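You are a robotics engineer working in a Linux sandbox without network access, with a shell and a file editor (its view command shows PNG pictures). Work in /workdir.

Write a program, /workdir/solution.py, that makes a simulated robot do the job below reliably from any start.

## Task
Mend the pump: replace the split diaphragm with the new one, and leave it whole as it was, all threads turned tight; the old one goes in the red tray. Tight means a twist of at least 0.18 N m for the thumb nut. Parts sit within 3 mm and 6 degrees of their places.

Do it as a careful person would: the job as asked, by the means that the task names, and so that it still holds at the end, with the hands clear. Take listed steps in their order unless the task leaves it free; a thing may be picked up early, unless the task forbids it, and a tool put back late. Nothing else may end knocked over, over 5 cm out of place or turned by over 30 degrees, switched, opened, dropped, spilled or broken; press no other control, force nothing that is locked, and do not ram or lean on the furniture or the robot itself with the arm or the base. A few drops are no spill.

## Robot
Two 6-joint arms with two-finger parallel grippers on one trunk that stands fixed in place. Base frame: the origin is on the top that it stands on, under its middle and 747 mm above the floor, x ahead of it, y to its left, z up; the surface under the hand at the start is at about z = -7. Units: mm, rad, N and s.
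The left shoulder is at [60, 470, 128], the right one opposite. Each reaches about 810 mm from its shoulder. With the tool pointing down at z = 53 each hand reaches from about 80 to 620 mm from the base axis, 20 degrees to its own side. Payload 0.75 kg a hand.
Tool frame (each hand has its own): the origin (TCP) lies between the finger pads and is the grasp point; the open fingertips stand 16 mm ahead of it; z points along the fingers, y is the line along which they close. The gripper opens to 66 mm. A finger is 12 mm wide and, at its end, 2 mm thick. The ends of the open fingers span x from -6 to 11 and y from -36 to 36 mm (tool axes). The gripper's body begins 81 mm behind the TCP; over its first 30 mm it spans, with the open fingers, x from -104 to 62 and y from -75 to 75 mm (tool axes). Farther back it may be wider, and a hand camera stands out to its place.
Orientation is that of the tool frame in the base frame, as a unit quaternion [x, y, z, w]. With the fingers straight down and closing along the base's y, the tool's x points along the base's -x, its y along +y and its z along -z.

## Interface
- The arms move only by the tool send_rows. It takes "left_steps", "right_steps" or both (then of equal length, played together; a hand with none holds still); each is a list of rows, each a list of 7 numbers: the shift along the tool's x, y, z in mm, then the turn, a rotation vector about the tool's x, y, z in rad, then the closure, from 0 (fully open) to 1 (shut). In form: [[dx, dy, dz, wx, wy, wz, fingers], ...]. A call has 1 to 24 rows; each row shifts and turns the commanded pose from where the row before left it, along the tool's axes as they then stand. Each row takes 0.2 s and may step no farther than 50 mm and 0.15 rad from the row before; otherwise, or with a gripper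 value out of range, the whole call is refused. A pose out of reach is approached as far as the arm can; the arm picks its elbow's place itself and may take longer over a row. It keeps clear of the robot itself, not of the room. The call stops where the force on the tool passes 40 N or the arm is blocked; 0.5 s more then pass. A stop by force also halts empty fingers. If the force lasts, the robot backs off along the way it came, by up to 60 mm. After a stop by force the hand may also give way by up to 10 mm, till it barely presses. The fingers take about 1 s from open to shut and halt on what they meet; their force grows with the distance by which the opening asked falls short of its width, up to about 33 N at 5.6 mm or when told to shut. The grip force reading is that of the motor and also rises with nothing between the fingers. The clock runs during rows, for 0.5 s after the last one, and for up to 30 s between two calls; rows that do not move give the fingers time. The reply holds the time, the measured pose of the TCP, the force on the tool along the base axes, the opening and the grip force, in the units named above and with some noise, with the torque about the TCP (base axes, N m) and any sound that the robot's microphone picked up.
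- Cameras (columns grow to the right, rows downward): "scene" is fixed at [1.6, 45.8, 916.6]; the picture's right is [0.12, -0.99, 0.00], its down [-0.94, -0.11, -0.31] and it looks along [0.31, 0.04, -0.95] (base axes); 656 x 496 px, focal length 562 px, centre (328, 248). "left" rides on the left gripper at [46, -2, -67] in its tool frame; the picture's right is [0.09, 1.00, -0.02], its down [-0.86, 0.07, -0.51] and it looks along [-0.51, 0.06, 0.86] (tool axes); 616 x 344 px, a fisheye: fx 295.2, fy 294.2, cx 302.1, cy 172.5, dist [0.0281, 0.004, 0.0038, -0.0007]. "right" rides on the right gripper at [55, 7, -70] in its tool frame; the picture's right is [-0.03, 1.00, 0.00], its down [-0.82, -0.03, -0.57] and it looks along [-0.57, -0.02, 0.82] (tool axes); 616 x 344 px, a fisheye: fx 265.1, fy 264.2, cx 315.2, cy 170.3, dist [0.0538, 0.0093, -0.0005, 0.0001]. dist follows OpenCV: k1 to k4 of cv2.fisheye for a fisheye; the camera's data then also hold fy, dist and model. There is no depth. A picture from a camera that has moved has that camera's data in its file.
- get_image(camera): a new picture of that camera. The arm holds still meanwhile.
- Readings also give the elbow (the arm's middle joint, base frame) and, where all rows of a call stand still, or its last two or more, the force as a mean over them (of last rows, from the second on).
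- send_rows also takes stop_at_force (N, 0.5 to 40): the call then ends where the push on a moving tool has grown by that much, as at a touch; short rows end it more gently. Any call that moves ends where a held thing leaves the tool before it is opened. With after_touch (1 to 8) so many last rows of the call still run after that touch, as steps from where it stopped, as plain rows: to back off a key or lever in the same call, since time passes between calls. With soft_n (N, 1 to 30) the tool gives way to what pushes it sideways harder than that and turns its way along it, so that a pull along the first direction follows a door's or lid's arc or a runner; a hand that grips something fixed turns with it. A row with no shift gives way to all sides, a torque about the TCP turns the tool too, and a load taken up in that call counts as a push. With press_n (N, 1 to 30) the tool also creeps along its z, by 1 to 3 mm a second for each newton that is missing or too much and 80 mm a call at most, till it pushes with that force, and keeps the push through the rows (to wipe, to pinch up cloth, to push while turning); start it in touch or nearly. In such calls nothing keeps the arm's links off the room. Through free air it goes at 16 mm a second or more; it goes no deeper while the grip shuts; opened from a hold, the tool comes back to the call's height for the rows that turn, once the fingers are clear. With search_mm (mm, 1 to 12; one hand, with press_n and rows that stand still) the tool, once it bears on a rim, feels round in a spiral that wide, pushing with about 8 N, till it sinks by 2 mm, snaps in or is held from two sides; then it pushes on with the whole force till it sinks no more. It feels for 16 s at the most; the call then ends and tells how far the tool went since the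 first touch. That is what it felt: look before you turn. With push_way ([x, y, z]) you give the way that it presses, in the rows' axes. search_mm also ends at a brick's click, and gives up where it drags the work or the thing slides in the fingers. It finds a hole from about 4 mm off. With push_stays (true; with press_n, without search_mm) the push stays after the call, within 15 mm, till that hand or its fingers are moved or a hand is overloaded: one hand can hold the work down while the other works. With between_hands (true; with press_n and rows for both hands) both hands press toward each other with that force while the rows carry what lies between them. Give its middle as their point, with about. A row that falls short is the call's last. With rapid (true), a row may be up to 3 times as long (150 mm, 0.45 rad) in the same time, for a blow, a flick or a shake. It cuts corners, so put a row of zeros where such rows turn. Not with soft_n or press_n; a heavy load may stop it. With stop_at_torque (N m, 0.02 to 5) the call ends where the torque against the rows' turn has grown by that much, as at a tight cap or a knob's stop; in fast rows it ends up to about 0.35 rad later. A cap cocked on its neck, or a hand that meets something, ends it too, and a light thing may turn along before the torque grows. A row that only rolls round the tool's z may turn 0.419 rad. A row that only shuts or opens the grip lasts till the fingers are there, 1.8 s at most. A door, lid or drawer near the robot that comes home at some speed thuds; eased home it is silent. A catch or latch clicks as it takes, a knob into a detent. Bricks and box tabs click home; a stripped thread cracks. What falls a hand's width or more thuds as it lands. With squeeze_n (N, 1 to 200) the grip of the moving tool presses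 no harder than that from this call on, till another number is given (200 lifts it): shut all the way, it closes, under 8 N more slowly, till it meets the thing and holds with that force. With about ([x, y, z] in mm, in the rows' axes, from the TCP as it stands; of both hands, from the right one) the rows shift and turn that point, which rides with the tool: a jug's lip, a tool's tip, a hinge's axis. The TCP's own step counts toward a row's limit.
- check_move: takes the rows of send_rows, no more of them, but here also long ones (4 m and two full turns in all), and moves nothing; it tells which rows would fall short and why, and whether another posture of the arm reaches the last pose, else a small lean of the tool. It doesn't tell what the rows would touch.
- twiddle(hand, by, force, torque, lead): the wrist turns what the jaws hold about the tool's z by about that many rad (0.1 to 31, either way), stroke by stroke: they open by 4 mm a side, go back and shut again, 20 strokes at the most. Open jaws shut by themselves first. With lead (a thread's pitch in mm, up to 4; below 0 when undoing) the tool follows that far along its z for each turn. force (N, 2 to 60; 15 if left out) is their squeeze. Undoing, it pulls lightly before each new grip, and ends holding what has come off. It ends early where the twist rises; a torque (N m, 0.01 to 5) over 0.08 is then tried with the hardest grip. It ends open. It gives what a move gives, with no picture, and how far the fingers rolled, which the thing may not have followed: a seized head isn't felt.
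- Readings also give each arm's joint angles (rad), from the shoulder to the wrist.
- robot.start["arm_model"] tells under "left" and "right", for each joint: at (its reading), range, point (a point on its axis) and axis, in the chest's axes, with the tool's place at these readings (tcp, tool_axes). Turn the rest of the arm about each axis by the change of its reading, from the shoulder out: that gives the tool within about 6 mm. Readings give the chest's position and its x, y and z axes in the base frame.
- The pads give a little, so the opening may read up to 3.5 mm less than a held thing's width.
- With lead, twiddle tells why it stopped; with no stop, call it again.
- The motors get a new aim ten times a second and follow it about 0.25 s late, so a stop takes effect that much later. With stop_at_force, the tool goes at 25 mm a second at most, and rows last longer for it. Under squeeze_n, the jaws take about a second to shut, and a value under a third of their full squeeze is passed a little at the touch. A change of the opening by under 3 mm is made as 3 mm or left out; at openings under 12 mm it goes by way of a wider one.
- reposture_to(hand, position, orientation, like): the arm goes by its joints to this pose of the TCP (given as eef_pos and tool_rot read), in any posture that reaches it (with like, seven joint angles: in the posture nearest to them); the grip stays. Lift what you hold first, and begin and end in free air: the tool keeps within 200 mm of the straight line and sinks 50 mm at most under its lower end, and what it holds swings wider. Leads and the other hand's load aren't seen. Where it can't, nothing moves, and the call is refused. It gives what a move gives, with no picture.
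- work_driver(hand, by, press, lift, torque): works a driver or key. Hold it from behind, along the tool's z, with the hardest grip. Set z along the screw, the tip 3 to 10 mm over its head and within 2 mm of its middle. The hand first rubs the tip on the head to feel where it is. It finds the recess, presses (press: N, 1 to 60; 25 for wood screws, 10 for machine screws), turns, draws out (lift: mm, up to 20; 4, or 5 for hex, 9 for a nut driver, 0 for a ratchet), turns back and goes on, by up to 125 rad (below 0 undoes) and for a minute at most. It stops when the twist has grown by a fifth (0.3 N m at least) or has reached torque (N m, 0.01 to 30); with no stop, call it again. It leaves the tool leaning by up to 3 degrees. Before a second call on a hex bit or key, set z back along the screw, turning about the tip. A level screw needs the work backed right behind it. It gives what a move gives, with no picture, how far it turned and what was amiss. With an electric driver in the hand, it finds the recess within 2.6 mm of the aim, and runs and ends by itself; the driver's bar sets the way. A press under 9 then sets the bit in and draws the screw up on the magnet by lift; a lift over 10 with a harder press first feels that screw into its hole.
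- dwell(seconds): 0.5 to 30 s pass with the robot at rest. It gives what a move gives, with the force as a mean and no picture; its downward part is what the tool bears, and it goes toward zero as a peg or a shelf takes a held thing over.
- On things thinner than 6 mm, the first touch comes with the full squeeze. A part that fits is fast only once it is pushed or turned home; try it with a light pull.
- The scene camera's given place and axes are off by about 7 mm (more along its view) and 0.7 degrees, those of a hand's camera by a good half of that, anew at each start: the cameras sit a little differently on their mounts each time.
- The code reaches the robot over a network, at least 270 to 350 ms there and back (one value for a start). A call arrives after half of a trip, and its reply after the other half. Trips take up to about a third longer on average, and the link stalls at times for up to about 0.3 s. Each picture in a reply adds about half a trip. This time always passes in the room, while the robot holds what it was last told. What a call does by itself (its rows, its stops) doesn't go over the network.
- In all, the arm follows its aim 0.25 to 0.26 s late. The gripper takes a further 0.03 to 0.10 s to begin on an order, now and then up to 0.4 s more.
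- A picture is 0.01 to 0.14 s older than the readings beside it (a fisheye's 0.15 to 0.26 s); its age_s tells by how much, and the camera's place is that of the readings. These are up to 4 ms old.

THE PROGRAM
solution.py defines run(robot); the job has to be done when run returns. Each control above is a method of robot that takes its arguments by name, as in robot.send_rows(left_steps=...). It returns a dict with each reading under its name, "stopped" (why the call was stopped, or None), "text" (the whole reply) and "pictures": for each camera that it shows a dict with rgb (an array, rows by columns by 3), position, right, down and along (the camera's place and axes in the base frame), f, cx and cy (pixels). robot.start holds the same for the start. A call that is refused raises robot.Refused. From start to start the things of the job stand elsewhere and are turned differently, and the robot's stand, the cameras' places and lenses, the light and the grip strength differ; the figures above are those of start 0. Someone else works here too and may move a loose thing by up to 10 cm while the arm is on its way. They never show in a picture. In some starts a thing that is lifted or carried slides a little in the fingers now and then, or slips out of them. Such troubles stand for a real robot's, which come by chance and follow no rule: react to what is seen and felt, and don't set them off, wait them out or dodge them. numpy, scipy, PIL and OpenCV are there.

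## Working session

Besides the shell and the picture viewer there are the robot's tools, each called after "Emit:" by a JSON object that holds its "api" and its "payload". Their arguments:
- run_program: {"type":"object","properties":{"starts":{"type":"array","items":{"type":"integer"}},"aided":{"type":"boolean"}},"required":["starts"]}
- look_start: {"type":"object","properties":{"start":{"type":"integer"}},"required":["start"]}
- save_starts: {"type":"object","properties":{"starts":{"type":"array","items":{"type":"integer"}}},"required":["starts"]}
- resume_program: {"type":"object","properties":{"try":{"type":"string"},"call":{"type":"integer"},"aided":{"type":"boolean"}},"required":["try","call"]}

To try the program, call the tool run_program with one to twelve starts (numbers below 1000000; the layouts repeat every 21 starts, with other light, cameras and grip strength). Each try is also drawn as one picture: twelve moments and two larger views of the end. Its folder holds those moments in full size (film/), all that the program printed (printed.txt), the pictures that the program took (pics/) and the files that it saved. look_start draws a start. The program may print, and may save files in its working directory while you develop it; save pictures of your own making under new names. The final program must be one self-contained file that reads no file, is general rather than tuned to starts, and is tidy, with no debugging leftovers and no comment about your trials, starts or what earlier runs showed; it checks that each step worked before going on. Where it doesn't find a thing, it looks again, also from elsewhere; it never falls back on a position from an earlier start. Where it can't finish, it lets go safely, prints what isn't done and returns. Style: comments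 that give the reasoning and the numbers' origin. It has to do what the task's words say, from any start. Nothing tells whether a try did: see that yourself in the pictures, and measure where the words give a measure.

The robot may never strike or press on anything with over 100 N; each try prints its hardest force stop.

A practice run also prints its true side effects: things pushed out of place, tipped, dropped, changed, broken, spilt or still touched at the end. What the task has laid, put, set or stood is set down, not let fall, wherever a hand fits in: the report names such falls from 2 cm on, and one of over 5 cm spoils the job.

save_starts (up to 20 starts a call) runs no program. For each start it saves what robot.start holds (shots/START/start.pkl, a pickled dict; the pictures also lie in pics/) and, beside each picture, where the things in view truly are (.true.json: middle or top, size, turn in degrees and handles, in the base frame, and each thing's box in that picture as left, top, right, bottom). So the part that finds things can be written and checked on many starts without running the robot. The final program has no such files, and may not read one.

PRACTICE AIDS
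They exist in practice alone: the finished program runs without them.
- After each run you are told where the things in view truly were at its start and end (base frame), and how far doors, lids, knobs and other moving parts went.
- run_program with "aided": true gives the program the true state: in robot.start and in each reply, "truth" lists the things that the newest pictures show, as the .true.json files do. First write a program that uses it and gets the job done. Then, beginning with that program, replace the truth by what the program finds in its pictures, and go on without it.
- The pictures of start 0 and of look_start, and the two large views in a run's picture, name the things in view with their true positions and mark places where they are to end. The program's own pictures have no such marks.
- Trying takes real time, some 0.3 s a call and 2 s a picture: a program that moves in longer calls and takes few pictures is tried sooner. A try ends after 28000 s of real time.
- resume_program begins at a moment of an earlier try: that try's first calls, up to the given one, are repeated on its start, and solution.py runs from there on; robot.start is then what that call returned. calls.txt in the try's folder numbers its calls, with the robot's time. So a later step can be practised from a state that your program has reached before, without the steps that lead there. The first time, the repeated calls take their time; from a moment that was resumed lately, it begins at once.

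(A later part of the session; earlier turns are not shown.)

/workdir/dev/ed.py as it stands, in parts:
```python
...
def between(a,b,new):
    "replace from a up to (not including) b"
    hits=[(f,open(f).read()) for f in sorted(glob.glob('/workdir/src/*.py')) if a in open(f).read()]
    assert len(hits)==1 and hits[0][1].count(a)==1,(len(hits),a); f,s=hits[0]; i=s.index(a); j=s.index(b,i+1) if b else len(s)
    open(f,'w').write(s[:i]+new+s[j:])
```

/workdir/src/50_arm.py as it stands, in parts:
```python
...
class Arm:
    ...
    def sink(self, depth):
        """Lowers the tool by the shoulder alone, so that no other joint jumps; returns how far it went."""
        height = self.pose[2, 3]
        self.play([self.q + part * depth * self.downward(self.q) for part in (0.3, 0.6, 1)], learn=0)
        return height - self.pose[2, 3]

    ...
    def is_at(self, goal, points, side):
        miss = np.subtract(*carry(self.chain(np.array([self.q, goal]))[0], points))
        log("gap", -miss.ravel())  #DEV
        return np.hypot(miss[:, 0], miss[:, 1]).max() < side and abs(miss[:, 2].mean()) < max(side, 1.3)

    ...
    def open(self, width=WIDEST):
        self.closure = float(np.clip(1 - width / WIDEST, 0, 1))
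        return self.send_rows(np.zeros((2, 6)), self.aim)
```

```bash
cd /workdir && cat > /tmp/e.py <<'E'
exec(open('dev/ed.py').read())
between('''        while gap > -10:
''','''    def is_at(''','''        stalls = 0
        while gap > -10 and stalls < 2:                   # a creeping elbow can feign one
            step = self.sink(np.clip(gap + 1, 4.5, 9))
            gap, stalls = gap - step, stalls + (step < 2)
            if step < 2 and gap < 6:
                return True
        return False

''')
E
python3 /tmp/e.py; cat src/10_geom.py src/20_shape.py src/30_parts.py; cat dev/build.py
```

```text
# ---------------------------------------------------------------- poses and cameras

ALL_ROUND = np.radians(np.arange(-180, 180, 15))


def rot(v):
    return cv2.Rodrigues(np.asarray(v, float))[0]


def rotvec(R):
    return Rotation.from_matrix(R).as_rotvec()


def frame(R, p):
    T = np.eye(4)
    T[:3, :3], T[:3, 3] = R, p
    return T


def at(x=0.0, y=0.0, z=0.0, yaw=0.0):
    return frame(rot([0, 0, yaw]), [x, y, z])


def inv(T):
    return frame(T[:3, :3].T, -T[:3, :3].T @ T[:3, 3])


def carry(T, points):
    """Moves points by a pose; a stack of poses gives a stack of point sets."""
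    return np.asarray(points, float) @ T[..., :3, :3].swapaxes(-1, -2) + (T[:3, 3] if T.ndim == 2 else T[:, None, :3, 3])


def from_six(v):
    return frame(rot(v[3:6]), v[:3])


def to_six(T):
    return np.r_[T[:3, 3], rotvec(T[:3, :3])]


def heading(T):
    return np.arctan2(T[1, 0], T[0, 0])


def tilt_of(T):
    return np.arccos(np.clip(T[2, 2], -1, 1))


def wrap(angle, period=2 * np.pi):
    return (angle + period / 2) % period - period / 2


def unit(v):
    return v / (np.linalg.norm(v, axis=-1, keepdims=True) + 1e-12)


def sample(image, uv):
    """Bilinear lookup at an (n, m, 2) array of pixel places."""
    return cv2.remap(image, np.asarray(uv, np.float32), None, cv2.INTER_LINEAR,
                     borderMode=cv2.BORDER_REPLICATE)


class Picture:
    """One picture with its lens and the camera pose that the robot reports."""

    def __init__(self, reply, name):
        data, self.name = reply["pictures"][name], name
        self.rgb = np.asarray(data["rgb"], np.float32)
        axes = np.array([data["right"], data["down"], data["along"]], float).T
        self.read = frame(Rotation.from_matrix(axes).as_matrix(), data["position"])
        self.focal = np.array([data["f"], data.get("fy", data["f"])])
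        self.centre = np.array([data["cx"], data["cy"]]) - 0.5   # pixel middles are at .5
        self.dist = np.array(data["dist"]) if data.get("model") == "fisheye" else None
        self.size = np.array(self.rgb.shape[1::-1])
        self.joints, self._slopes = {}, {}
        self.earlier = None                                      # a picture that fills in what the arms hide

    def _stretch(self, angle):
        a, k = angle * angle, self.dist
        return 1 + a * (k[0] + a * (k[1] + a * (k[2] + a * k[3])))

    def project(self, X):
        if self.dist is None:
            return X[..., :2] / np.maximum(X[..., 2:], 1.0) * self.focal + self.centre
        r = np.hypot(X[..., 0], X[..., 1]) + 1e-9
        angle = np.minimum(np.arctan2(r, X[..., 2]), 1.6)
        return X[..., :2] * (angle * self._stretch(angle) / r)[..., None] * self.focal + self.centre

    def rays(self, uv):
        m = (np.asarray(uv, float) - self.centre) / self.focal
        r = np.linalg.norm(m, axis=-1, keepdims=True) + 1e-9
        angle = np.arctan(r)
        if self.dist is not None:
            for _ in range(10):
                angle = r / self._stretch(angle)
        return np.concatenate([m / r * np.sin(angle), np.cos(angle)], -1)

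    def inside(self, uv, margin=4):
        ok = np.all((uv > margin) & (uv < self.size - 1 - margin), axis=-1)
        if self.dist is not None:                                # a fisheye's corners are black
            ok &= np.linalg.norm(uv - self.centre, axis=-1) < 300
        return ok

    def slopes(self, blur):
        """Colour gradients along the columns and rows, and the local mean colour."""
        if blur not in self._slopes:
            soft = cv2.GaussianBlur(self.rgb, (0, 0), blur)
            gain = 2.5 * np.hypot(blur, 1.0) / 8    # makes a step's peak slope equal its height
            self._slopes[blur] = (cv2.Sobel(soft, -1, 1, 0, scale=gain),
                                  cv2.Sobel(soft, -1, 0, 1, scale=gain),
                                  cv2.GaussianBlur(soft, (0, 0), blur + 1.0) + DARK)
        return self._slopes[blur]


# ---------------------------------------------------------------- shapes and their edges

DARK = 18.0       # added to grey levels before ratios are taken, so that grain in black stays small
# Rough colours as the cameras show them; only the direction of a contrast is used.
PAINT = {"table": (165, 160, 148), "cover": (62, 60, 58), "vent": (105, 103, 100), "wood": (150, 105, 62),
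         "brass": (170, 128, 42), "hole": (35, 32, 28), "cream": (150, 143, 125), "white": (195, 192, 178),
         "worn": (108, 104, 98), "blue": (48, 85, 125), "red": (150, 45, 42), "rubber": (32, 31, 31),
         "steel": (135, 135, 135), "copper": (150, 80, 42), "iron": (72, 70, 70), "black": (12, 12, 12),
         "tray": (152, 60, 57)}
COLOURS = np.array(list(PAINT.values()), float)
# Brightness and two colour differences; the latter count more as shadows leave them alone.
OPPONENT = np.array([[1 / 3, 1 / 3, 1 / 3], [1.2, -1.2, 0], [0.6, 0.6, -1.2]], np.float32)


def box(x0, x1, y0, y1, z0, z1, paint, edges=True):
    return [0, (x0 + x1) / 2, (y0 + y1) / 2, (x1 - x0) / 2, (y1 - y0) / 2, z0, z1,
            list(PAINT).index(paint), edges]


def disc(x, y, radius, z0, z1, paint, edges=True):
    return [1, x, y, radius, radius, z0, z1, list(PAINT).index(paint), edges]


class Shape:
    """A rigid part made of upright boxes and cylinders."""

    def __init__(self, solids, step=2.0):
        self.solids, self.step = np.array(solids, float), step

    def outline(self, eye):
        """Points on all edges and contours as seen from eye: places, tangents, edge numbers."""
        runs = []

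        def line(a, b):
            a, b = np.array(a), np.array(b)
            length = np.linalg.norm(b - a)
            if length > 2:
                n = int(np.clip(length / self.step, 2, 24))
                t = (np.arange(n)[:, None] + 0.7) / (n + 0.4)
                runs.append((a + t * (b - a), np.tile((b - a) / length, (n, 1))))

        for is_round, x, y, hx, hy, z0, z1, _, edges in self.solids:
            if not edges:
                continue
            levels = (z1, z0) if z1 - z0 > 0.5 else (z1,)
            if is_round:
                a = np.linspace(0, 2 * np.pi, 4 * int(np.clip(2 * hx / self.step, 3, 12)), False)
                ring = np.c_[np.cos(a), np.sin(a), 0 * a]
                for z in levels:
                    for arc in np.split(ring, 4):
                        runs.append(([x, y, z] + hx * arc, arc[:, [1, 0, 2]] * [-1, 1, 0]))
                way = np.arctan2(eye[1] - y, eye[0] - x)
                half = np.arccos(min(1.0, hx / np.hypot(eye[0] - x, eye[1] - y)))
                corners = [(x + hx * np.cos(b), y + hx * np.sin(b))
                           for b in (way - half, way + half) if half > 0.3]
            else:
                corners = [(x - hx, y - hy), (x + hx, y - hy), (x + hx, y + hy), (x - hx, y + hy)]
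                for z in levels:
                    for i in range(4):
                        line((*corners[i - 1], z), (*corners[i], z))
            for corner in corners:
                line((*corner, z0), (*corner, z1))
        number = np.concatenate([np.full(len(p), i) for i, (p, _) in enumerate(runs)])
        return np.vstack([p for p, _ in runs]), np.vstack([t for _, t in runs]), number

    def points(self):
        return self.outline([0, 999, 0])[0]

    def distance(self, points):
        """How far each point is from the shape; below zero inside it."""
        is_round, x, y, hx, hy, z0, z1, _, _ = self.solids.T
        dx, dy = abs(points[:, :1] - x), abs(points[:, 1:2] - y)
        out = np.stack([np.where(is_round, np.hypot(dx, dy), dx) - hx, np.where(is_round, -np.inf, dy - hy),
                        np.maximum(z0 - points[:, 2:], points[:, 2:] - z1)])
        return (np.linalg.norm(np.maximum(out, 0), axis=0) + np.minimum(out.max(0), 0)).min(1)

    def cast(self, eye, rays, shrink=0.0):
        """First hit of each ray: how far (in ray lengths), its paint, and the face (0 is level)."""
        is_round, x, y, hx, hy, z0, z1, paint, _ = self.solids.T
        hx, hy = hx - shrink, hy - shrink
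        dx, dy, dz = (np.where(abs(rays) < 1e-9, 1e-9, rays).T)[:, :, None]
        ox, oy = eye[0] - x, eye[1] - y

        def slab(low, high, d):
            return np.minimum(low / d, high / d), np.maximum(low / d, high / d)

        x_in, x_out = slab(-hx - ox, hx - ox, dx)
        y_in, y_out = slab(-hy - oy, hy - oy, dy)
        z_in, z_out = slab(z0 + shrink - eye[2], z1 - shrink - eye[2], dz)
        a, b = dx * dx + dy * dy, dx * ox + dy * oy
        square = b * b - a * (ox * ox + oy * oy - hx * hx)
        root = np.sqrt(np.maximum(square, 0))
        side_in = np.where(is_round, np.where(square > 0, (-b - root) / a, np.inf),
                           np.maximum(x_in, y_in))
        side_out = np.where(is_round, (-b + root) / a, np.minimum(x_out, y_out))
        t = np.maximum(side_in, z_in)
        t[(t > np.minimum(side_out, z_out)) | (t < 0)] = np.inf
        face = np.where(z_in >= side_in, 0, np.where(is_round, 3 + np.arange(len(x)), 1 + (x_in > y_in)))
        first = (np.arange(len(rays)), t.argmin(1))
        return t[first], paint[first[1]].astype(int), face[first]


def trace(scene, rays, shrink=0.0):
    """Casts camera rays at (shape, pose in the camera's frame, size) triples."""
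    far, paint, face = np.full(len(rays), np.inf), np.zeros(len(rays), int), np.zeros(len(rays), int)
    for shape, T, size in scene:
        t, p, f = shape.cast(inv(T)[:3, 3] / size, rays @ T[:3, :3] / size, shrink)
        nearer = t < far
        far[nearer], paint[nearer], face[nearer] = t[nearer], p[nearer], f[nearer]
    return far, paint, face


def visible_edges(picture, scene, index, hidden):
    """The edge points of one thing of the scene that should show, with their expected contrast."""
    shape, T, size = scene[index]
    points, tangents, number = shape.outline(inv(T)[:3, 3] / size)
    X = carry(T, points * size)
    uv = picture.project(X)
    keep = picture.inside(uv) & ~hidden(uv, X)
    keep[keep] = trace(scene, X[keep], 0.02)[0] > 0.9995
    points, number, X, uv = points[keep], number[keep], X[keep], uv[keep]
    along = picture.project(X + 0.1 * tangents[keep] @ T[:3, :3].T) - uv
    normal = unit(along[:, ::-1] * [1, -1])
    (far_a, paint_a, face_a), (far_b, paint_b, face_b) = (
        trace(scene, picture.rays(uv + side * normal)) for side in (-1.3, 1.3))

    def shade(paint, face):                       # the light comes from above
        return np.log(COLOURS[paint] * np.where(face, 0.75, 1.0)[:, None] + DARK) @ OPPONENT.T

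    contrast = shade(paint_b, face_b) - shade(paint_a, face_a)
    known = np.linalg.norm(contrast, axis=1) > 0.36
    # An edge that runs toward the camera is too short to measure.
    keep = (((paint_a != paint_b) | (face_a != face_b))
            & (np.linalg.norm(along, axis=1) * np.linalg.norm(X, axis=1) > 0.025 * picture.focal[0]))
    edges = {"point": points, "uv": uv, "normal": normal, "contrast": unit(contrast), "known": known,
             "number": number + 1000 * index, "thing": np.full(len(uv), index)}
    return {key: value[keep] for key, value in edges.items()}


def edge_strength(picture, edges, uv, blur):
    """How much the places uv (edge points by tries) look like their edges, and the raw slope."""
    du, dv, mean = picture.slopes(blur)
    normal = edges["normal"].astype(np.float32)
    slope = sample(du, uv) * normal[:, None, :1] + sample(dv, uv) * normal[:, None, 1:]
    step = (slope / sample(mean, uv)) @ OPPONENT.T
    whole = np.sqrt(np.einsum("ijk,ijk->ij", step, step)) + 1e-6
    agree = np.maximum(np.einsum("ijk,ik->ij", step, edges["contrast"].astype(np.float32)), 0)
    return np.where(edges["known"][:, None], agree * agree / whole, 0.6 * whole), slope


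def find_edges(picture, edges, uv, reach, blur):
    """The likeliest edge within reach pixels across each point: offset, weight, and way to bright."""
    offsets = np.arange(-reach - 1, reach + 2, dtype=np.float32)
    strength, slope = edge_strength(
        picture, edges, uv[:, None] + offsets[None, :, None] * edges["normal"][:, None], blur)
    steep = np.linalg.norm(slope, axis=2)
    peak = (steep[:, 1:-1] >= steep[:, :-2]) & (steep[:, 1:-1] > steep[:, 2:])
    sure = peak * strength[:, 1:-1] ** 2 / (strength[:, 1:-1] ** 2 + 0.13 ** 2)
    rows = np.arange(len(uv))
    best = (sure * np.exp(-(offsets[1:-1] / reach) ** 2)).argmax(1)
    before, top, after = steep[rows, best], steep[rows, best + 1], steep[rows, best + 2]
    fraction = np.clip(0.5 * (after - before) / np.maximum(2 * top - before - after, 1e-6), -0.5, 0.5)
    weight = sure[rows, best] * (sure[rows, best] > 0.15) * picture.inside(uv)
    return offsets[best + 1] + fraction, weight, np.tanh(slope[rows, best + 1].mean(1) / 60)


def share_found(picture, edges, uv):
    """How many of the edges that should be plain lie at uv. Glare can turn a contrast round, so any counts."""
    found = np.zeros(len(uv), bool)
    for known in (edges["known"], found.copy()):
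        offset, weight, _ = find_edges(picture, dict(edges, known=known), uv, 2, 0.8)
        found |= (weight > 0) & (abs(offset) < 1.1)
    return found[edges["known"]].mean()


def align(picture, edges, flow, start=None):
    """Fits edge points to a picture.

    flow (points by 2 by unknowns) tells how the points move in the picture per standard deviation
    of each unknown. Returns the unknowns, their information matrix, and each point's misfit and
    support (0 to 1).
    """
    count, unknowns = len(flow), flow.shape[2]
    across = np.einsum("ij,ijk->ik", edges["normal"], flow)
    spread = np.sqrt((flow ** 2).sum((1, 2)).mean() / 2)          # pixels of doubt
    # Errors along one edge go together, so a long edge counts like a few points only.
    _, which, members = np.unique(edges["number"], return_inverse=True, return_counts=True)
    trust = np.where(edges["known"], 1.0, 0.4) / (0.5 ** 2 + members[which] * 0.3 ** 2)

    def refine(u, reaches):
        for reach in reaches:
            offset, weight, bright = find_edges(picture, edges, edges["uv"] + flow @ u, reach,
                                                0.8 if reach < 6 else 1.6)
            # One more unknown: bright areas bleed over dark ones by a fraction of a pixel.
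            A, target = np.c_[across, 0.3 * bright], across @ u + offset
            misfit = offset
            for _ in range(3):
                support = weight / (1 + (misfit / (0.45 * reach)) ** 2) ** 2
                w = support * trust * min(1.0, (3 / reach) ** 2)
                information = A.T @ (A * w[:, None]) + np.eye(unknowns + 1)
                solution = np.linalg.solve(information, A.T @ (w * target))
                misfit = target - A @ solution
            u = solution[:-1]
        merit = 2 * (support * trust).sum() - 0.5 * u @ u
        return merit, u, np.linalg.inv(information)[:-1, :-1], misfit, support

    if start is not None:
        return refine(start, (3, 2, 2))[1:]
    guesses = [np.zeros(unknowns)]
    if spread > 1.5:
        # Too unsure to go to the nearest edge: try poses drawn from the doubt, coarse to fine.
        rng = np.random.default_rng(0)
        some = rng.choice(count, min(count, 220), False, trust / trust.sum())
        few = {key: value[some] for key, value in edges.items()}
        tries, width = 1.2 * rng.standard_normal((2500, unknowns)), 0.4
        for blur in (3.2, 1.6, 1.6) if spread > 7 else (1.6, 1.6):
            uv = few["uv"][:, None] + (flow[some] @ tries.T).transpose(0, 2, 1)
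            strength = edge_strength(picture, few, uv, blur)[0]
            score = (strength / (strength + 0.3)).mean(0) - 0.0005 * (tries ** 2).sum(1)
            kept = []
            for i in np.argsort(-score)[:200]:
                if all(np.abs(uv[:, i] - uv[:, k]).mean() > 0.7 * blur for k in kept):
                    kept.append(i)
                if len(kept) == 12:
                    break
            best = tries[kept]
            jitter = width * rng.standard_normal((len(best), 90, unknowns)) * rng.random((1, 90, 1))
            tries, width = np.vstack([best, (best[:, None] + jitter).reshape(-1, unknowns)]), width * 0.6
        guesses += list(best[:5])
    fits = [refine(u, (5, 3, 2) if spread > 1.0 else (3, 2)) for u in guesses]
    return refine(max(fits, key=lambda fit: fit[0])[1], (3, 2, 2))[1:]


# ---------------------------------------------------------------- the things, in mm at size 1
# Measured from hand-camera pictures. The pump's x runs from its nozzle to its coil.

STUD_X, STUD_TOP, DECK, ROOF = 68.0, 72.0, 12.0, 61.0
FEET = np.array([61.0, 22.0])      # how far out they stand
PITCH, THREAD = 1.0, 6.2           # of the studs: rise per turn, and the length that a nut engages
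STUDS = {"near nut": -STUD_X, "far nut": STUD_X}

COVER = Shape([box(-80, 80, -28.6, 28.6, 0, 49, "cover"), box(-75.5, 75.5, -29, 29, 5.5, 42.5, "wood")]
              + [disc(x, 0, 3.7, 48.9, 49.05, "black") for x in STUDS.values()]
              + [box(x - 1.25, x + 1.25, -18, 18, 49, 49.4, "vent") for x in range(-36, 37, 8)], 3.0)
NUT = Shape([disc(0, 0, 12.55, 3, 13, "brass"), disc(0, 0, 7.5, 0, 3, "brass"),
             disc(0, 0, 3.3, 12.9, 13.05, "hole"), disc(0, 0, 3.3, -0.06, -0.05, "hole")])
CHASSIS = Shape([box(37.7, 60.1, -9.3, 9.3, DECK, 48.9, "copper"), box(40, 57.7, -19.85, 19.85, DECK, 46, "iron"),
                 box(-24.9, 6.6, -15.75, 15.75, DECK, 22, "blue"), disc(-9, 0, 11, 22, 27.8, "blue"),
                 disc(-13.5, 0, 3, 27.7, 28, "white"), disc(-4.5, 0, 3, 27.7, 28, "white"),
                 box(-79, 79, -29, 29, 4, DECK, "cream"), box(-92, -79, -3, 3, 5, 11, "blue", False),
                 disc(-45, 0, 6.4, DECK, 34, "cream"), disc(-45, 0, 3.0, 34, 52.4, "steel")]
                + [disc(x, 0, 4.5, DECK, 56.1, "cream") for x in STUDS.values()]
                + [disc(x, 0, 2.7, 56.1, 71, "steel") for x in STUDS.values()], 2.5)
KEEPER = Shape([disc(0, 0, 8, 0, 13.5, "red")])
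LEVER = Shape([box(29, 41.9, -7.9, 7.9, 0, 13.7, "cover"), box(-44.5, 29, -7.9, 7.9, 0, 8, "white"),
               disc(0, 0, 3.9, 7.9, 8.05, "hole"), disc(-36, 0, 3.9, 7.9, 8.05, "hole")])
NEW = Shape([disc(0, 0, 14.4, 0, 10.4, "rubber"), disc(0, 0, 2.9, 10.4, 22, "rubber")])
OLD = Shape([disc(0, 0, 14.4, 0, 10.4, "worn"), disc(0, 0, 2.9, 10.4, 22, "worn"), disc(0, 0, 11, -0.06, -0.05, "cover")])
TRAY = Shape([box(-55, 55, -45, 45, 0, 4, "red", False)]
             + [box(x - 3, x + 3, -47, 47, 0, 21, "red") for x in (-54, 54)]
             + [box(-57, 57, y - 3, y + 3, 0, 21, "red") for y in (-44, 44)], 4.0)
# The leaflet is an A3 sheet that leans back at 62 degrees from its foot; here a flight of steps.
LEAFLET = Shape([box(-215, 215, 0.53 * z, 195, 0, z + 30, "cream") for z in range(0, 270, 30)])
# Its dark drawings: how far to the right of its middle, and how far up the sheet.
DRAWINGS = [(-180, 79), (-152, 75), (-124, 71), (-75, 59), (-30, 54), (20, 81), (48, 77), (76, 73),
            (128, 70), (151, 70), (174, 70), (-52, 203), (147, 209), (-17, 258), (182, 259)]
WALL = Shape([box(0, 999, -999, 999, 0, 1999, "iron")])
# The robot's pole, which leans back, and each arm's base plate and shoulder, in the base frame.
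STAND = Shape([disc(0, 0, 52, 0, 60, "iron"), disc(0, 0, 38, 0, 115, "iron")]
              + [disc(15 - 0.3 * z, 0, 32, z, z + 100, "iron") for z in range(100, 600, 100)]
              + [solid for y in (-470, 470) for solid in (box(-150, 165, y - 105, y + 105, 0, 15, "iron"),
                                                          disc(60, y, 80, 0, 170, "iron"))])


class Part(NamedTuple):
    shape: Shape
    seat: tuple                    # where its foot sits in the pump
    entry: float                   # the height of its foot when it meets what it goes over
    across: float                  # its width where it is gripped
    tips: float                    # how far above its foot the fingertips are then
    rests: tuple                   # the rolls about its x, in degrees, at which it can lie on a table
    holes: tuple = (0,)            # where along its x it goes over pins; round parts have one

    @property
    def is_round(self):
        return len(self.holes) == 1


PARTS = {"old diaphragm": Part(OLD, (-9, 0, 22), 28.0, 5.8, 13.0, (0, 90, 135)),      # by the stem,
         "new diaphragm": Part(NEW, (-9, 0, 22), 28.0, 5.8, 13.0, (0, 90, 135)),      # for the cup squashes
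         "lever": Part(LEVER, (-9, 0, 34), 52.4, 15.8, 2.0, (0, 90, -90, 180), (-36, 0)),
         "keeper": Part(KEEPER, (-45, 0, 42), 52.4, 16.0, 6.0, (0, 90, 180)),         # well above the lever
         "cover": Part(COVER, (0, 0, DECK), STUD_TOP - 46.2, 58.0, 33.0, (0,), (-STUD_X, STUD_X)),
         "pump": Part(CHASSIS, (0, 0, 0), 0.0, 58.0, 4.0, (0,), (-STUD_X, STUD_X)),
         **{name: Part(NUT, (x, 0, ROOF), STUD_TOP, 25.0, 3.0, (0, 90, 180)) for name, x in STUDS.items()}}
PUSH_FITS = ("keeper", "old diaphragm", "new diaphragm")

# Patches of colour by which each thing is first found.
MARKS = {name: part.shape.solids[[0, 2, 3] if name == "lever" else [0]] for name, part in PARTS.items()}
MARKS.update({"pump": CHASSIS.solids[:3], "tray": [box(-55, 55, -45, 45, 0, 14, "tray")]})

# One finger's outline in the tool frame, y counted outward from the gripping face.
FINGER = np.array([(-19.1, 4.83, -31.8), (-1.6, 0, 16.1), (8.3, 0, 16.1), (8.3, 1.8, 16.1),
                   (15.85, 18.4, -21.8)])
FINGER_ROOT = np.array([(23, 23, -30), (23, 90, -30), (-24, 90, -66), (-26, 6, -60)])
TIP = 16.0
# The hand as balls (x, y, z, radius) in the tool frame, for keeping clear of things.
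FINGER_BALLS = np.array([(0.5, 2, 12.5, 3.5), (6, 2, 12.5, 3.5), (-1.5, 4, 4, 4.5), (6.5, 4, 4, 4.5),
                         (-4, 7, -7, 6), (7.5, 7, -7, 6), (-8, 11, -21, 9), (8, 11, -21, 9),
                         (-15, 15, -43, 14), (15, 15, -43, 14)])
BODY_BALLS = np.array([(x, y, -77, 19) for x in (-6, 14) for y in (-62, -38, -13, 13, 38, 62)]
                      + [(-6, 0, -110, 36), (-52, 0, -122, 22), (-73, 0, -115, 30), (-96, 0, -108, 28),
                         (0, 0, -155, 32), (0, 0, -200, 36)])
FOREARM = np.array([(back, 34) for back in range(43, 302, 43)])     # from the wrist to the elbow; radius
WRIST = -1 - len(FOREARM)                                           # its place among an arm's balls


import sys,glob,re
src=''.join(open(f).read() for f in sorted(glob.glob('/workdir/src/*.py')))
if len(sys.argv)>1:
    src+='\n'+open('/workdir/dev/hooks.py').read()+''.join(open(f).read() if f.endswith('.py') else f+'\n' for f in sys.argv[1:])
else:
    src=''.join(l for l in src.splitlines(True) if '#DEV' not in l).rstrip()+'\n'
compile(src,'solution.py','exec')
open('/workdir/solution.py','w').write(src)
```

```bash
cd /workdir && grep -n '"thing"\|'"'thing'"'\|wrap(\|\.inside(\|misfit\|support\|\.fits\|to_six\|hand_to\|\.mask' src/*.py dev/hooks.py | cut -c1-170; python3 -m pyflakes --version; python3 dev/build.py; awk 'length>120' solution.py | wc -l; awk 'length>125' solution.py | wc -l; wc solution.py; cat dev/hooks.py
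```

```text
src/10_geom.py:37:def to_six(T):
src/10_geom.py:49:def wrap(angle, period=2 * np.pi):
src/20_shape.py:119:    keep = picture.inside(uv) & ~hidden(uv, X)
src/20_shape.py:136:             "number": number + 1000 * index, "thing": np.full(len(uv), index)}
src/20_shape.py:163:    weight = sure[rows, best] * (sure[rows, best] > 0.15) * picture.inside(uv)
src/20_shape.py:180:    of each unknown. Returns the unknowns, their information matrix, and each point's misfit and
src/20_shape.py:181:    support (0 to 1).
src/20_shape.py:196:            misfit = offset
src/20_shape.py:198:                support = weight / (1 + (misfit / (0.45 * reach)) ** 2) ** 2
src/20_shape.py:199:                w = support * trust * min(1.0, (3 / reach) ** 2)
src/20_shape.py:202:                misfit = target - A @ solution
src/20_shape.py:204:        merit = 2 * (support * trust).sum() - 0.5 * u @ u
src/20_shape.py:205:        return merit, u, np.linalg.inv(information)[:-1, :-1], misfit, support
src/40_world.py:72:    def hand_to(self, name, parent, **doubt):
src/40_world.py:137:            u, left, _, support = align(picture, edges, flow, start)
src/40_world.py:141:            picture.fits.pop() if start is not None else 0  #DEV
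src/40_world.py:142:            picture.fits.append(dict(edges, uv=edges["uv"] + flow @ u, sup=support, u=u))  #DEV
src/40_world.py:205:        picture.mask = mask  #DEV
src/40_world.py:341:            self.hand_to(name, "table", shift=1, lift=1, tilt=0.05)      # it merely lies there
src/45_search.py:28:        depth = np.minimum(depth, 3000) * (picture.inside(pixels) & ~world.hidden_by_arms(picture)(pixels, 2000 * rays))
src/50_arm.py:143:        q = wrap(q - errors[:6])
src/50_arm.py:190:            step = to_six(inv(last) @ T)
dev/hooks.py:34:    for ed in p.fits:
dev/hooks.py:50:    if kind=='picture': a[0].fits=[]; a[0].n=LOG.n; LOG.pic=a[0]; LOG.note(before=world_state(WORLD))
dev/hooks.py:54:            del p.fits[:-1]
dev/hooks.py:59:        say(f"   see {name} {share:.2f} |u| {np.linalg.norm(p.fits[-1]['u']) if p.fits else 0:.1f}",t)
17
1
  2296  14769 120563 solution.py
# ======== development harness
import pickle, os, sys, time, itertools, json
np.set_printoptions(precision=1, suppress=True, linewidth=220)
MAXFAIL=4; STOP=None; RESUME=None
class Logger:
    def __init__(s,robot,n=0):
        s._r=robot; s.Refused=robot.Refused; s.start=robot.start; s._f=open('log.pkl','wb'); s.n=n; s._put('start',{},robot.start); s.truth=robot.start.get('truth'); s.fails=0; s.clock=0
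        global LOG,OUT; LOG=s; OUT=open('out.txt','w',buffering=1); os.makedirs('ov',exist_ok=True); s.pic=None
    def _put(s,n,kw,r):
        r=dict(r,n=s.n); r['pictures']={c:dict(p,rgb=None) for c,p in r.get('pictures',{}).items()}
        pickle.dump((n,kw,r),s._f); s._f.flush()
    def note(s,**kw): pickle.dump(('note',kw,{'pictures':{},'n':s.n}),s._f); s._f.flush()
    def __getattr__(s,n):
        if n.startswith('_'): raise AttributeError(n)
        def f(**kw):
            flush_pic()
            r=getattr(s._r,n)(**kw); s.n+=1; s._put(n,kw,r); s.truth=r.get('truth') or s.truth; s.clock=r.get('clock',s.clock); return r
        return f
def say(*a): print(LOG.n,*a,file=OUT)
def extra(r):
    return [l for l in r['text'].split('\n') if not l.startswith(('clock','left_','right_','chest','left joints allow','right joints allow','stops so far'))]
def world_state(w):
    return dict(x=w.x.copy(),doubt=w.doubt.copy(),where=dict(w.where),lost=set(w.lost),scene_error=w.scene_error.copy(),things={k:(next((n for n,v in globals().items() if v is t.shape),t.shape.solids),t.scaled,t.parent,t.anchor) for k,t in w.things.items()},
      arms={k:{a:b for a,b in vars(v).items() if a not in('robot','world')} for k,v in w.arms.items()})
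def world_from(d,robot=None):
    w=World(); w.x,w.doubt,w.where,w.lost,w.scene_error=d['x'].copy(),d['doubt'].copy(),dict(d['where']),set(d['lost']),d['scene_error'].copy()
    for k,(sh,sc,pa,an) in d['things'].items(): w.things[k]=Thing(globals()[sh] if isinstance(sh,str) else Shape(sh),sc,pa,an)
    if 'wall' not in w.things and 'leaflet' in w.things: w.add('wall',WALL,'table',at(618),scaled=False)
    for k,v in d['arms'].items():
        a=w.arms[k]=Hand.__new__(Hand); vars(a).update(v); a.robot,a.world=robot,w
    return w
def overlay(p,k=2):
    im=cv2.resize((255*(p.rgb[...,::-1]/255)**0.75).astype(np.uint8),None,fx=k,fy=k,interpolation=cv2.INTER_CUBIC)
    for ed in p.fits:
        for a,s,kn in zip(ed['uv'],ed['sup'],ed['known']): cv2.circle(im,tuple(np.round((a+.5)*k-.5).astype(int)),1,((0,255,0) if kn else (255,255,0)) if s>0.3 else (0,0,255) if kn else (255,0,255),-1)
    return im
def flush_pic():
    p=LOG.pic
    if p is not None:
        cv2.imwrite(f'ov/{p.n:04d}.jpg',overlay(p),[1,88]); LOG.pic=None; LOG.note(after=world_state(WORLD))
KEY={'pump':'air pump','cover':'pump cover','near':'thumb nut','far':'thumb nut','new':'new diaphragm','old':'split diaphragm','tray':'red tray','keeper':'arm keeper','lever':'magnet arm'}
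def truth_err(name):
    c=[t for t in (LOG.truth or []) if t['name']==KEY.get(name.split()[0]) and 'centre' in t]
    if not c: return ''
    T=WORLD.pose(name); so=WORLD.things[name].shape.solids; s=WORLD.scale(name)
    m=carry(T,s*np.array([-6 if name=='pump' else ((so[:,1]-so[:,3]).min()+(so[:,1]+so[:,3]).max())/2,0,(so[:,6].max()+(0 if name=='pump' else so[:,5].min()))/2]))
    t=min(c,key=lambda t:np.linalg.norm(m-t['centre'])); return f"| err {m-t['centre']} tilt {t['tilt']} yaw {t['yaw']}"
class Halt(BaseException): pass
def log(kind,*a):
    if kind=='picture': a[0].fits=[]; a[0].n=LOG.n; LOG.pic=a[0]; LOG.note(before=world_state(WORLD))
    elif kind=='see':
        p,name,share=a; t=''
        if sys._getframe(2).f_code.co_name=='examine':
            del p.fits[:-1]
            if not share>0.7: return
        if name in WORLD.things:
            T=WORLD.pose(name); par=WORLD.things[name].parent; rel=inv(WORLD.pose(par))@T
            t=f"at {T[:3,3]} yaw {np.degrees(heading(T)):.1f} tilt {np.degrees(np.arccos(min(1,T[2,2]))):.1f} in {par} {rel[:3,3]/(WORLD.size if par=='pump' else 1) if par!='table' else ''} s {WORLD.size:.3f} {truth_err(name)}"
        say(f"   see {name} {share:.2f} |u| {np.linalg.norm(p.fits[-1]['u']) if p.fits else 0:.1f}",t)
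    elif kind=='call':
        arm,kw,r=a; f=sys._getframe(2); st=[]
        while f and f.f_code.co_name!='attempt': st.append(f.f_code.co_name); f=f.f_back
        say(f"{r['clock']}s {arm.side[0]}",'<'.join([x for x in st if x not in('send','play')][:2]),len(kw[arm.side+'_steps']),arm.pose[:3,3],'F',arm.force,'Mz',arm.twist,'w',arm.width,f'hold {arm.other.force[2]}' if arm.other.pressing else '',r['stopped'] or '',extra(r) or '')
    elif kind=='move':
        arm,q=a; say('      miss',(arm.chain(arm.q)[0]-arm.chain(q)[0])[:3,3],'dq',1000*(arm.q-q),'bias',1000*arm.bias,'q',np.round(arm.q,2).tolist())
    elif kind=='step':
        job,title=a; i=[t for t,_ in job.steps()].index(title); flush_pic()
        pickle.dump((LOG.n,i,world_state(WORLD),{k:v for k,v in vars(job).items() if k not in('robot','world','hands')}),open(f'ck_{i}.pkl','wb'))
        say('## STEP',i,title,'t',LOG.clock,'cpu %.0f'%time.process_time()); print('step',i,'call',LOG.n,'t',LOG.clock) if 0 else 0
        if STOP==i: raise Halt
    else:
        say('#',kind,*[round(float(x),2) if isinstance(x,(float,np.floating)) else x for x in a])
        if kind=='FAILED':
            print(LOG.n,*a); LOG.fails+=1
            if LOG.fails>=MAXFAIL: raise Halt
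def run(robot):
    global WORLD
    if robot.start['clock']>0:
        import glob
        def off(f):
            try: A=pickle.load(open(f,'rb'))[2]['arms']; return round(sum(np.abs(A[s]['read'][:3,3]-robot.start[s+'_eef_pos']).sum() for s in A),1)
            except Exception: return 1e9
        f=min(sorted(glob.glob('/workdir/runs/*/ck_*.pkl'),key=os.path.getmtime)[-1500:],key=off); print('resume',f[14:],off(f))
        n,i,d,v=pickle.load(open(f,'rb')); robot=Logger(robot,n); job=Job.__new__(Job); vars(job).update(v)
        job.robot,job.world=robot,world_from(d,robot); job.hands=list(job.world.arms.values())
        if job.bare is not None: job.bare=np.pad(job.bare,((len(GROUND)-len(job.bare),0),(0,0)))
    else: job,i=Job(Logger(robot)),0
    WORLD=job.world
    try: job.work(job.steps()[i:])
    except Halt: print('halted')
    finally: flush_pic(); say('## END t',LOG.clock,'cpu %.0f'%time.process_time())
python3.13: No module named pyflakes
```

```bash
cd /workdir && awk 'length>120 {print FILENAME": "FNR": "$0}' solution.py
```

```text
solution.py: 39:     return np.asarray(points, float) @ T[..., :3, :3].swapaxes(-1, -2) + (T[:3, 3] if T.ndim == 2 else T[:, None, :3, 3])
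solution.py: 381: OLD = Shape([disc(0, 0, 14.4, 0, 10.4, "worn"), disc(0, 0, 2.9, 10.4, 22, "worn"), disc(0, 0, 11, -0.06, -0.05, "cover")])
solution.py: 767:             self.put(name, "pump", at(*part.seat[:2], height), shift=1, lift=2, tilt=0.05, turn=0.02 * (not part.is_round))
solution.py: 807:                     if share > best and self.distance(self.points(name), {"pump", "cover", "tray"} - {name}).min() > -2.5:
solution.py: 1358:         if distance > 50 and self.world.room(self.balls(self.solve(back)[0]), ["pump"] + self.world.on("pump"))[0] < MARGIN:
solution.py: 1371:         asides = [at(130 * np.cos(way), 130 * np.sin(way), rise) for rise in (30, 110) for way in np.arange(8) * np.pi / 4]
solution.py: 1494:             world.put(name, self.side, grip, shift=(1, 0.3), lift=0.5, tilt=0.01, turn=0.02 * (not PARTS[name].is_round))
solution.py: 1503:                 is_free = "pop" in self.heard + self.other.heard or name == "cover" or world.see_whole(picture, "pump") > 0.45
solution.py: 1550:             ways = [spot] if name == "pump" else turned(spot, ALL_ROUND if PARTS[name].is_round else [0, np.pi]) @ stance
solution.py: 1593: PROBES = [(0, 0)] + [(r * np.cos(a), r * np.sin(a)) for r, n in ((0.9, 5), (1.7, 6)) for a in np.arange(n) * 2 * np.pi / n]
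solution.py: 1596: HOLDS = {**{name: [(-np.sign(stud) * x, y, ROOF + z) for x, y, z in ((60, 0, 13), (56, 12, 0), (56, -12, 0), (42, 0, 0))]
solution.py: 1668:                 fresh += world.candidates(picture, name, world.pose("pump")[:2, 3], 90, world.top_of_pump, tried + fresh)
solution.py: 1690:         plain = (picture for place in self.parking("cover", [hand]) for picture in hand.views(place[:3, 3], [200], (0, 0.4)))
solution.py: 1696:         for picture in hand.views(carry(world.pose("pump"), [0, 0, ROOF]), (210, 170, 150, 190, 150, 170, 150, 210, 240)):
solution.py: 1952:         self.make_room({"far nut": (), "near nut": (), "keeper": (*STUDS, "cover"), "old diaphragm": ("keeper", "lever")})
solution.py: 2163:                 for picture in hand.views(carry(self.world.pose("pump"), [0.7 * x, 0, ROOF]), (140, 140), slant=(0, 0.3)):
solution.py: 2236:                 *((f"take the {name} out", partial(self.take_off, name)) for name in ("keeper", "lever", "old diaphragm")),
```

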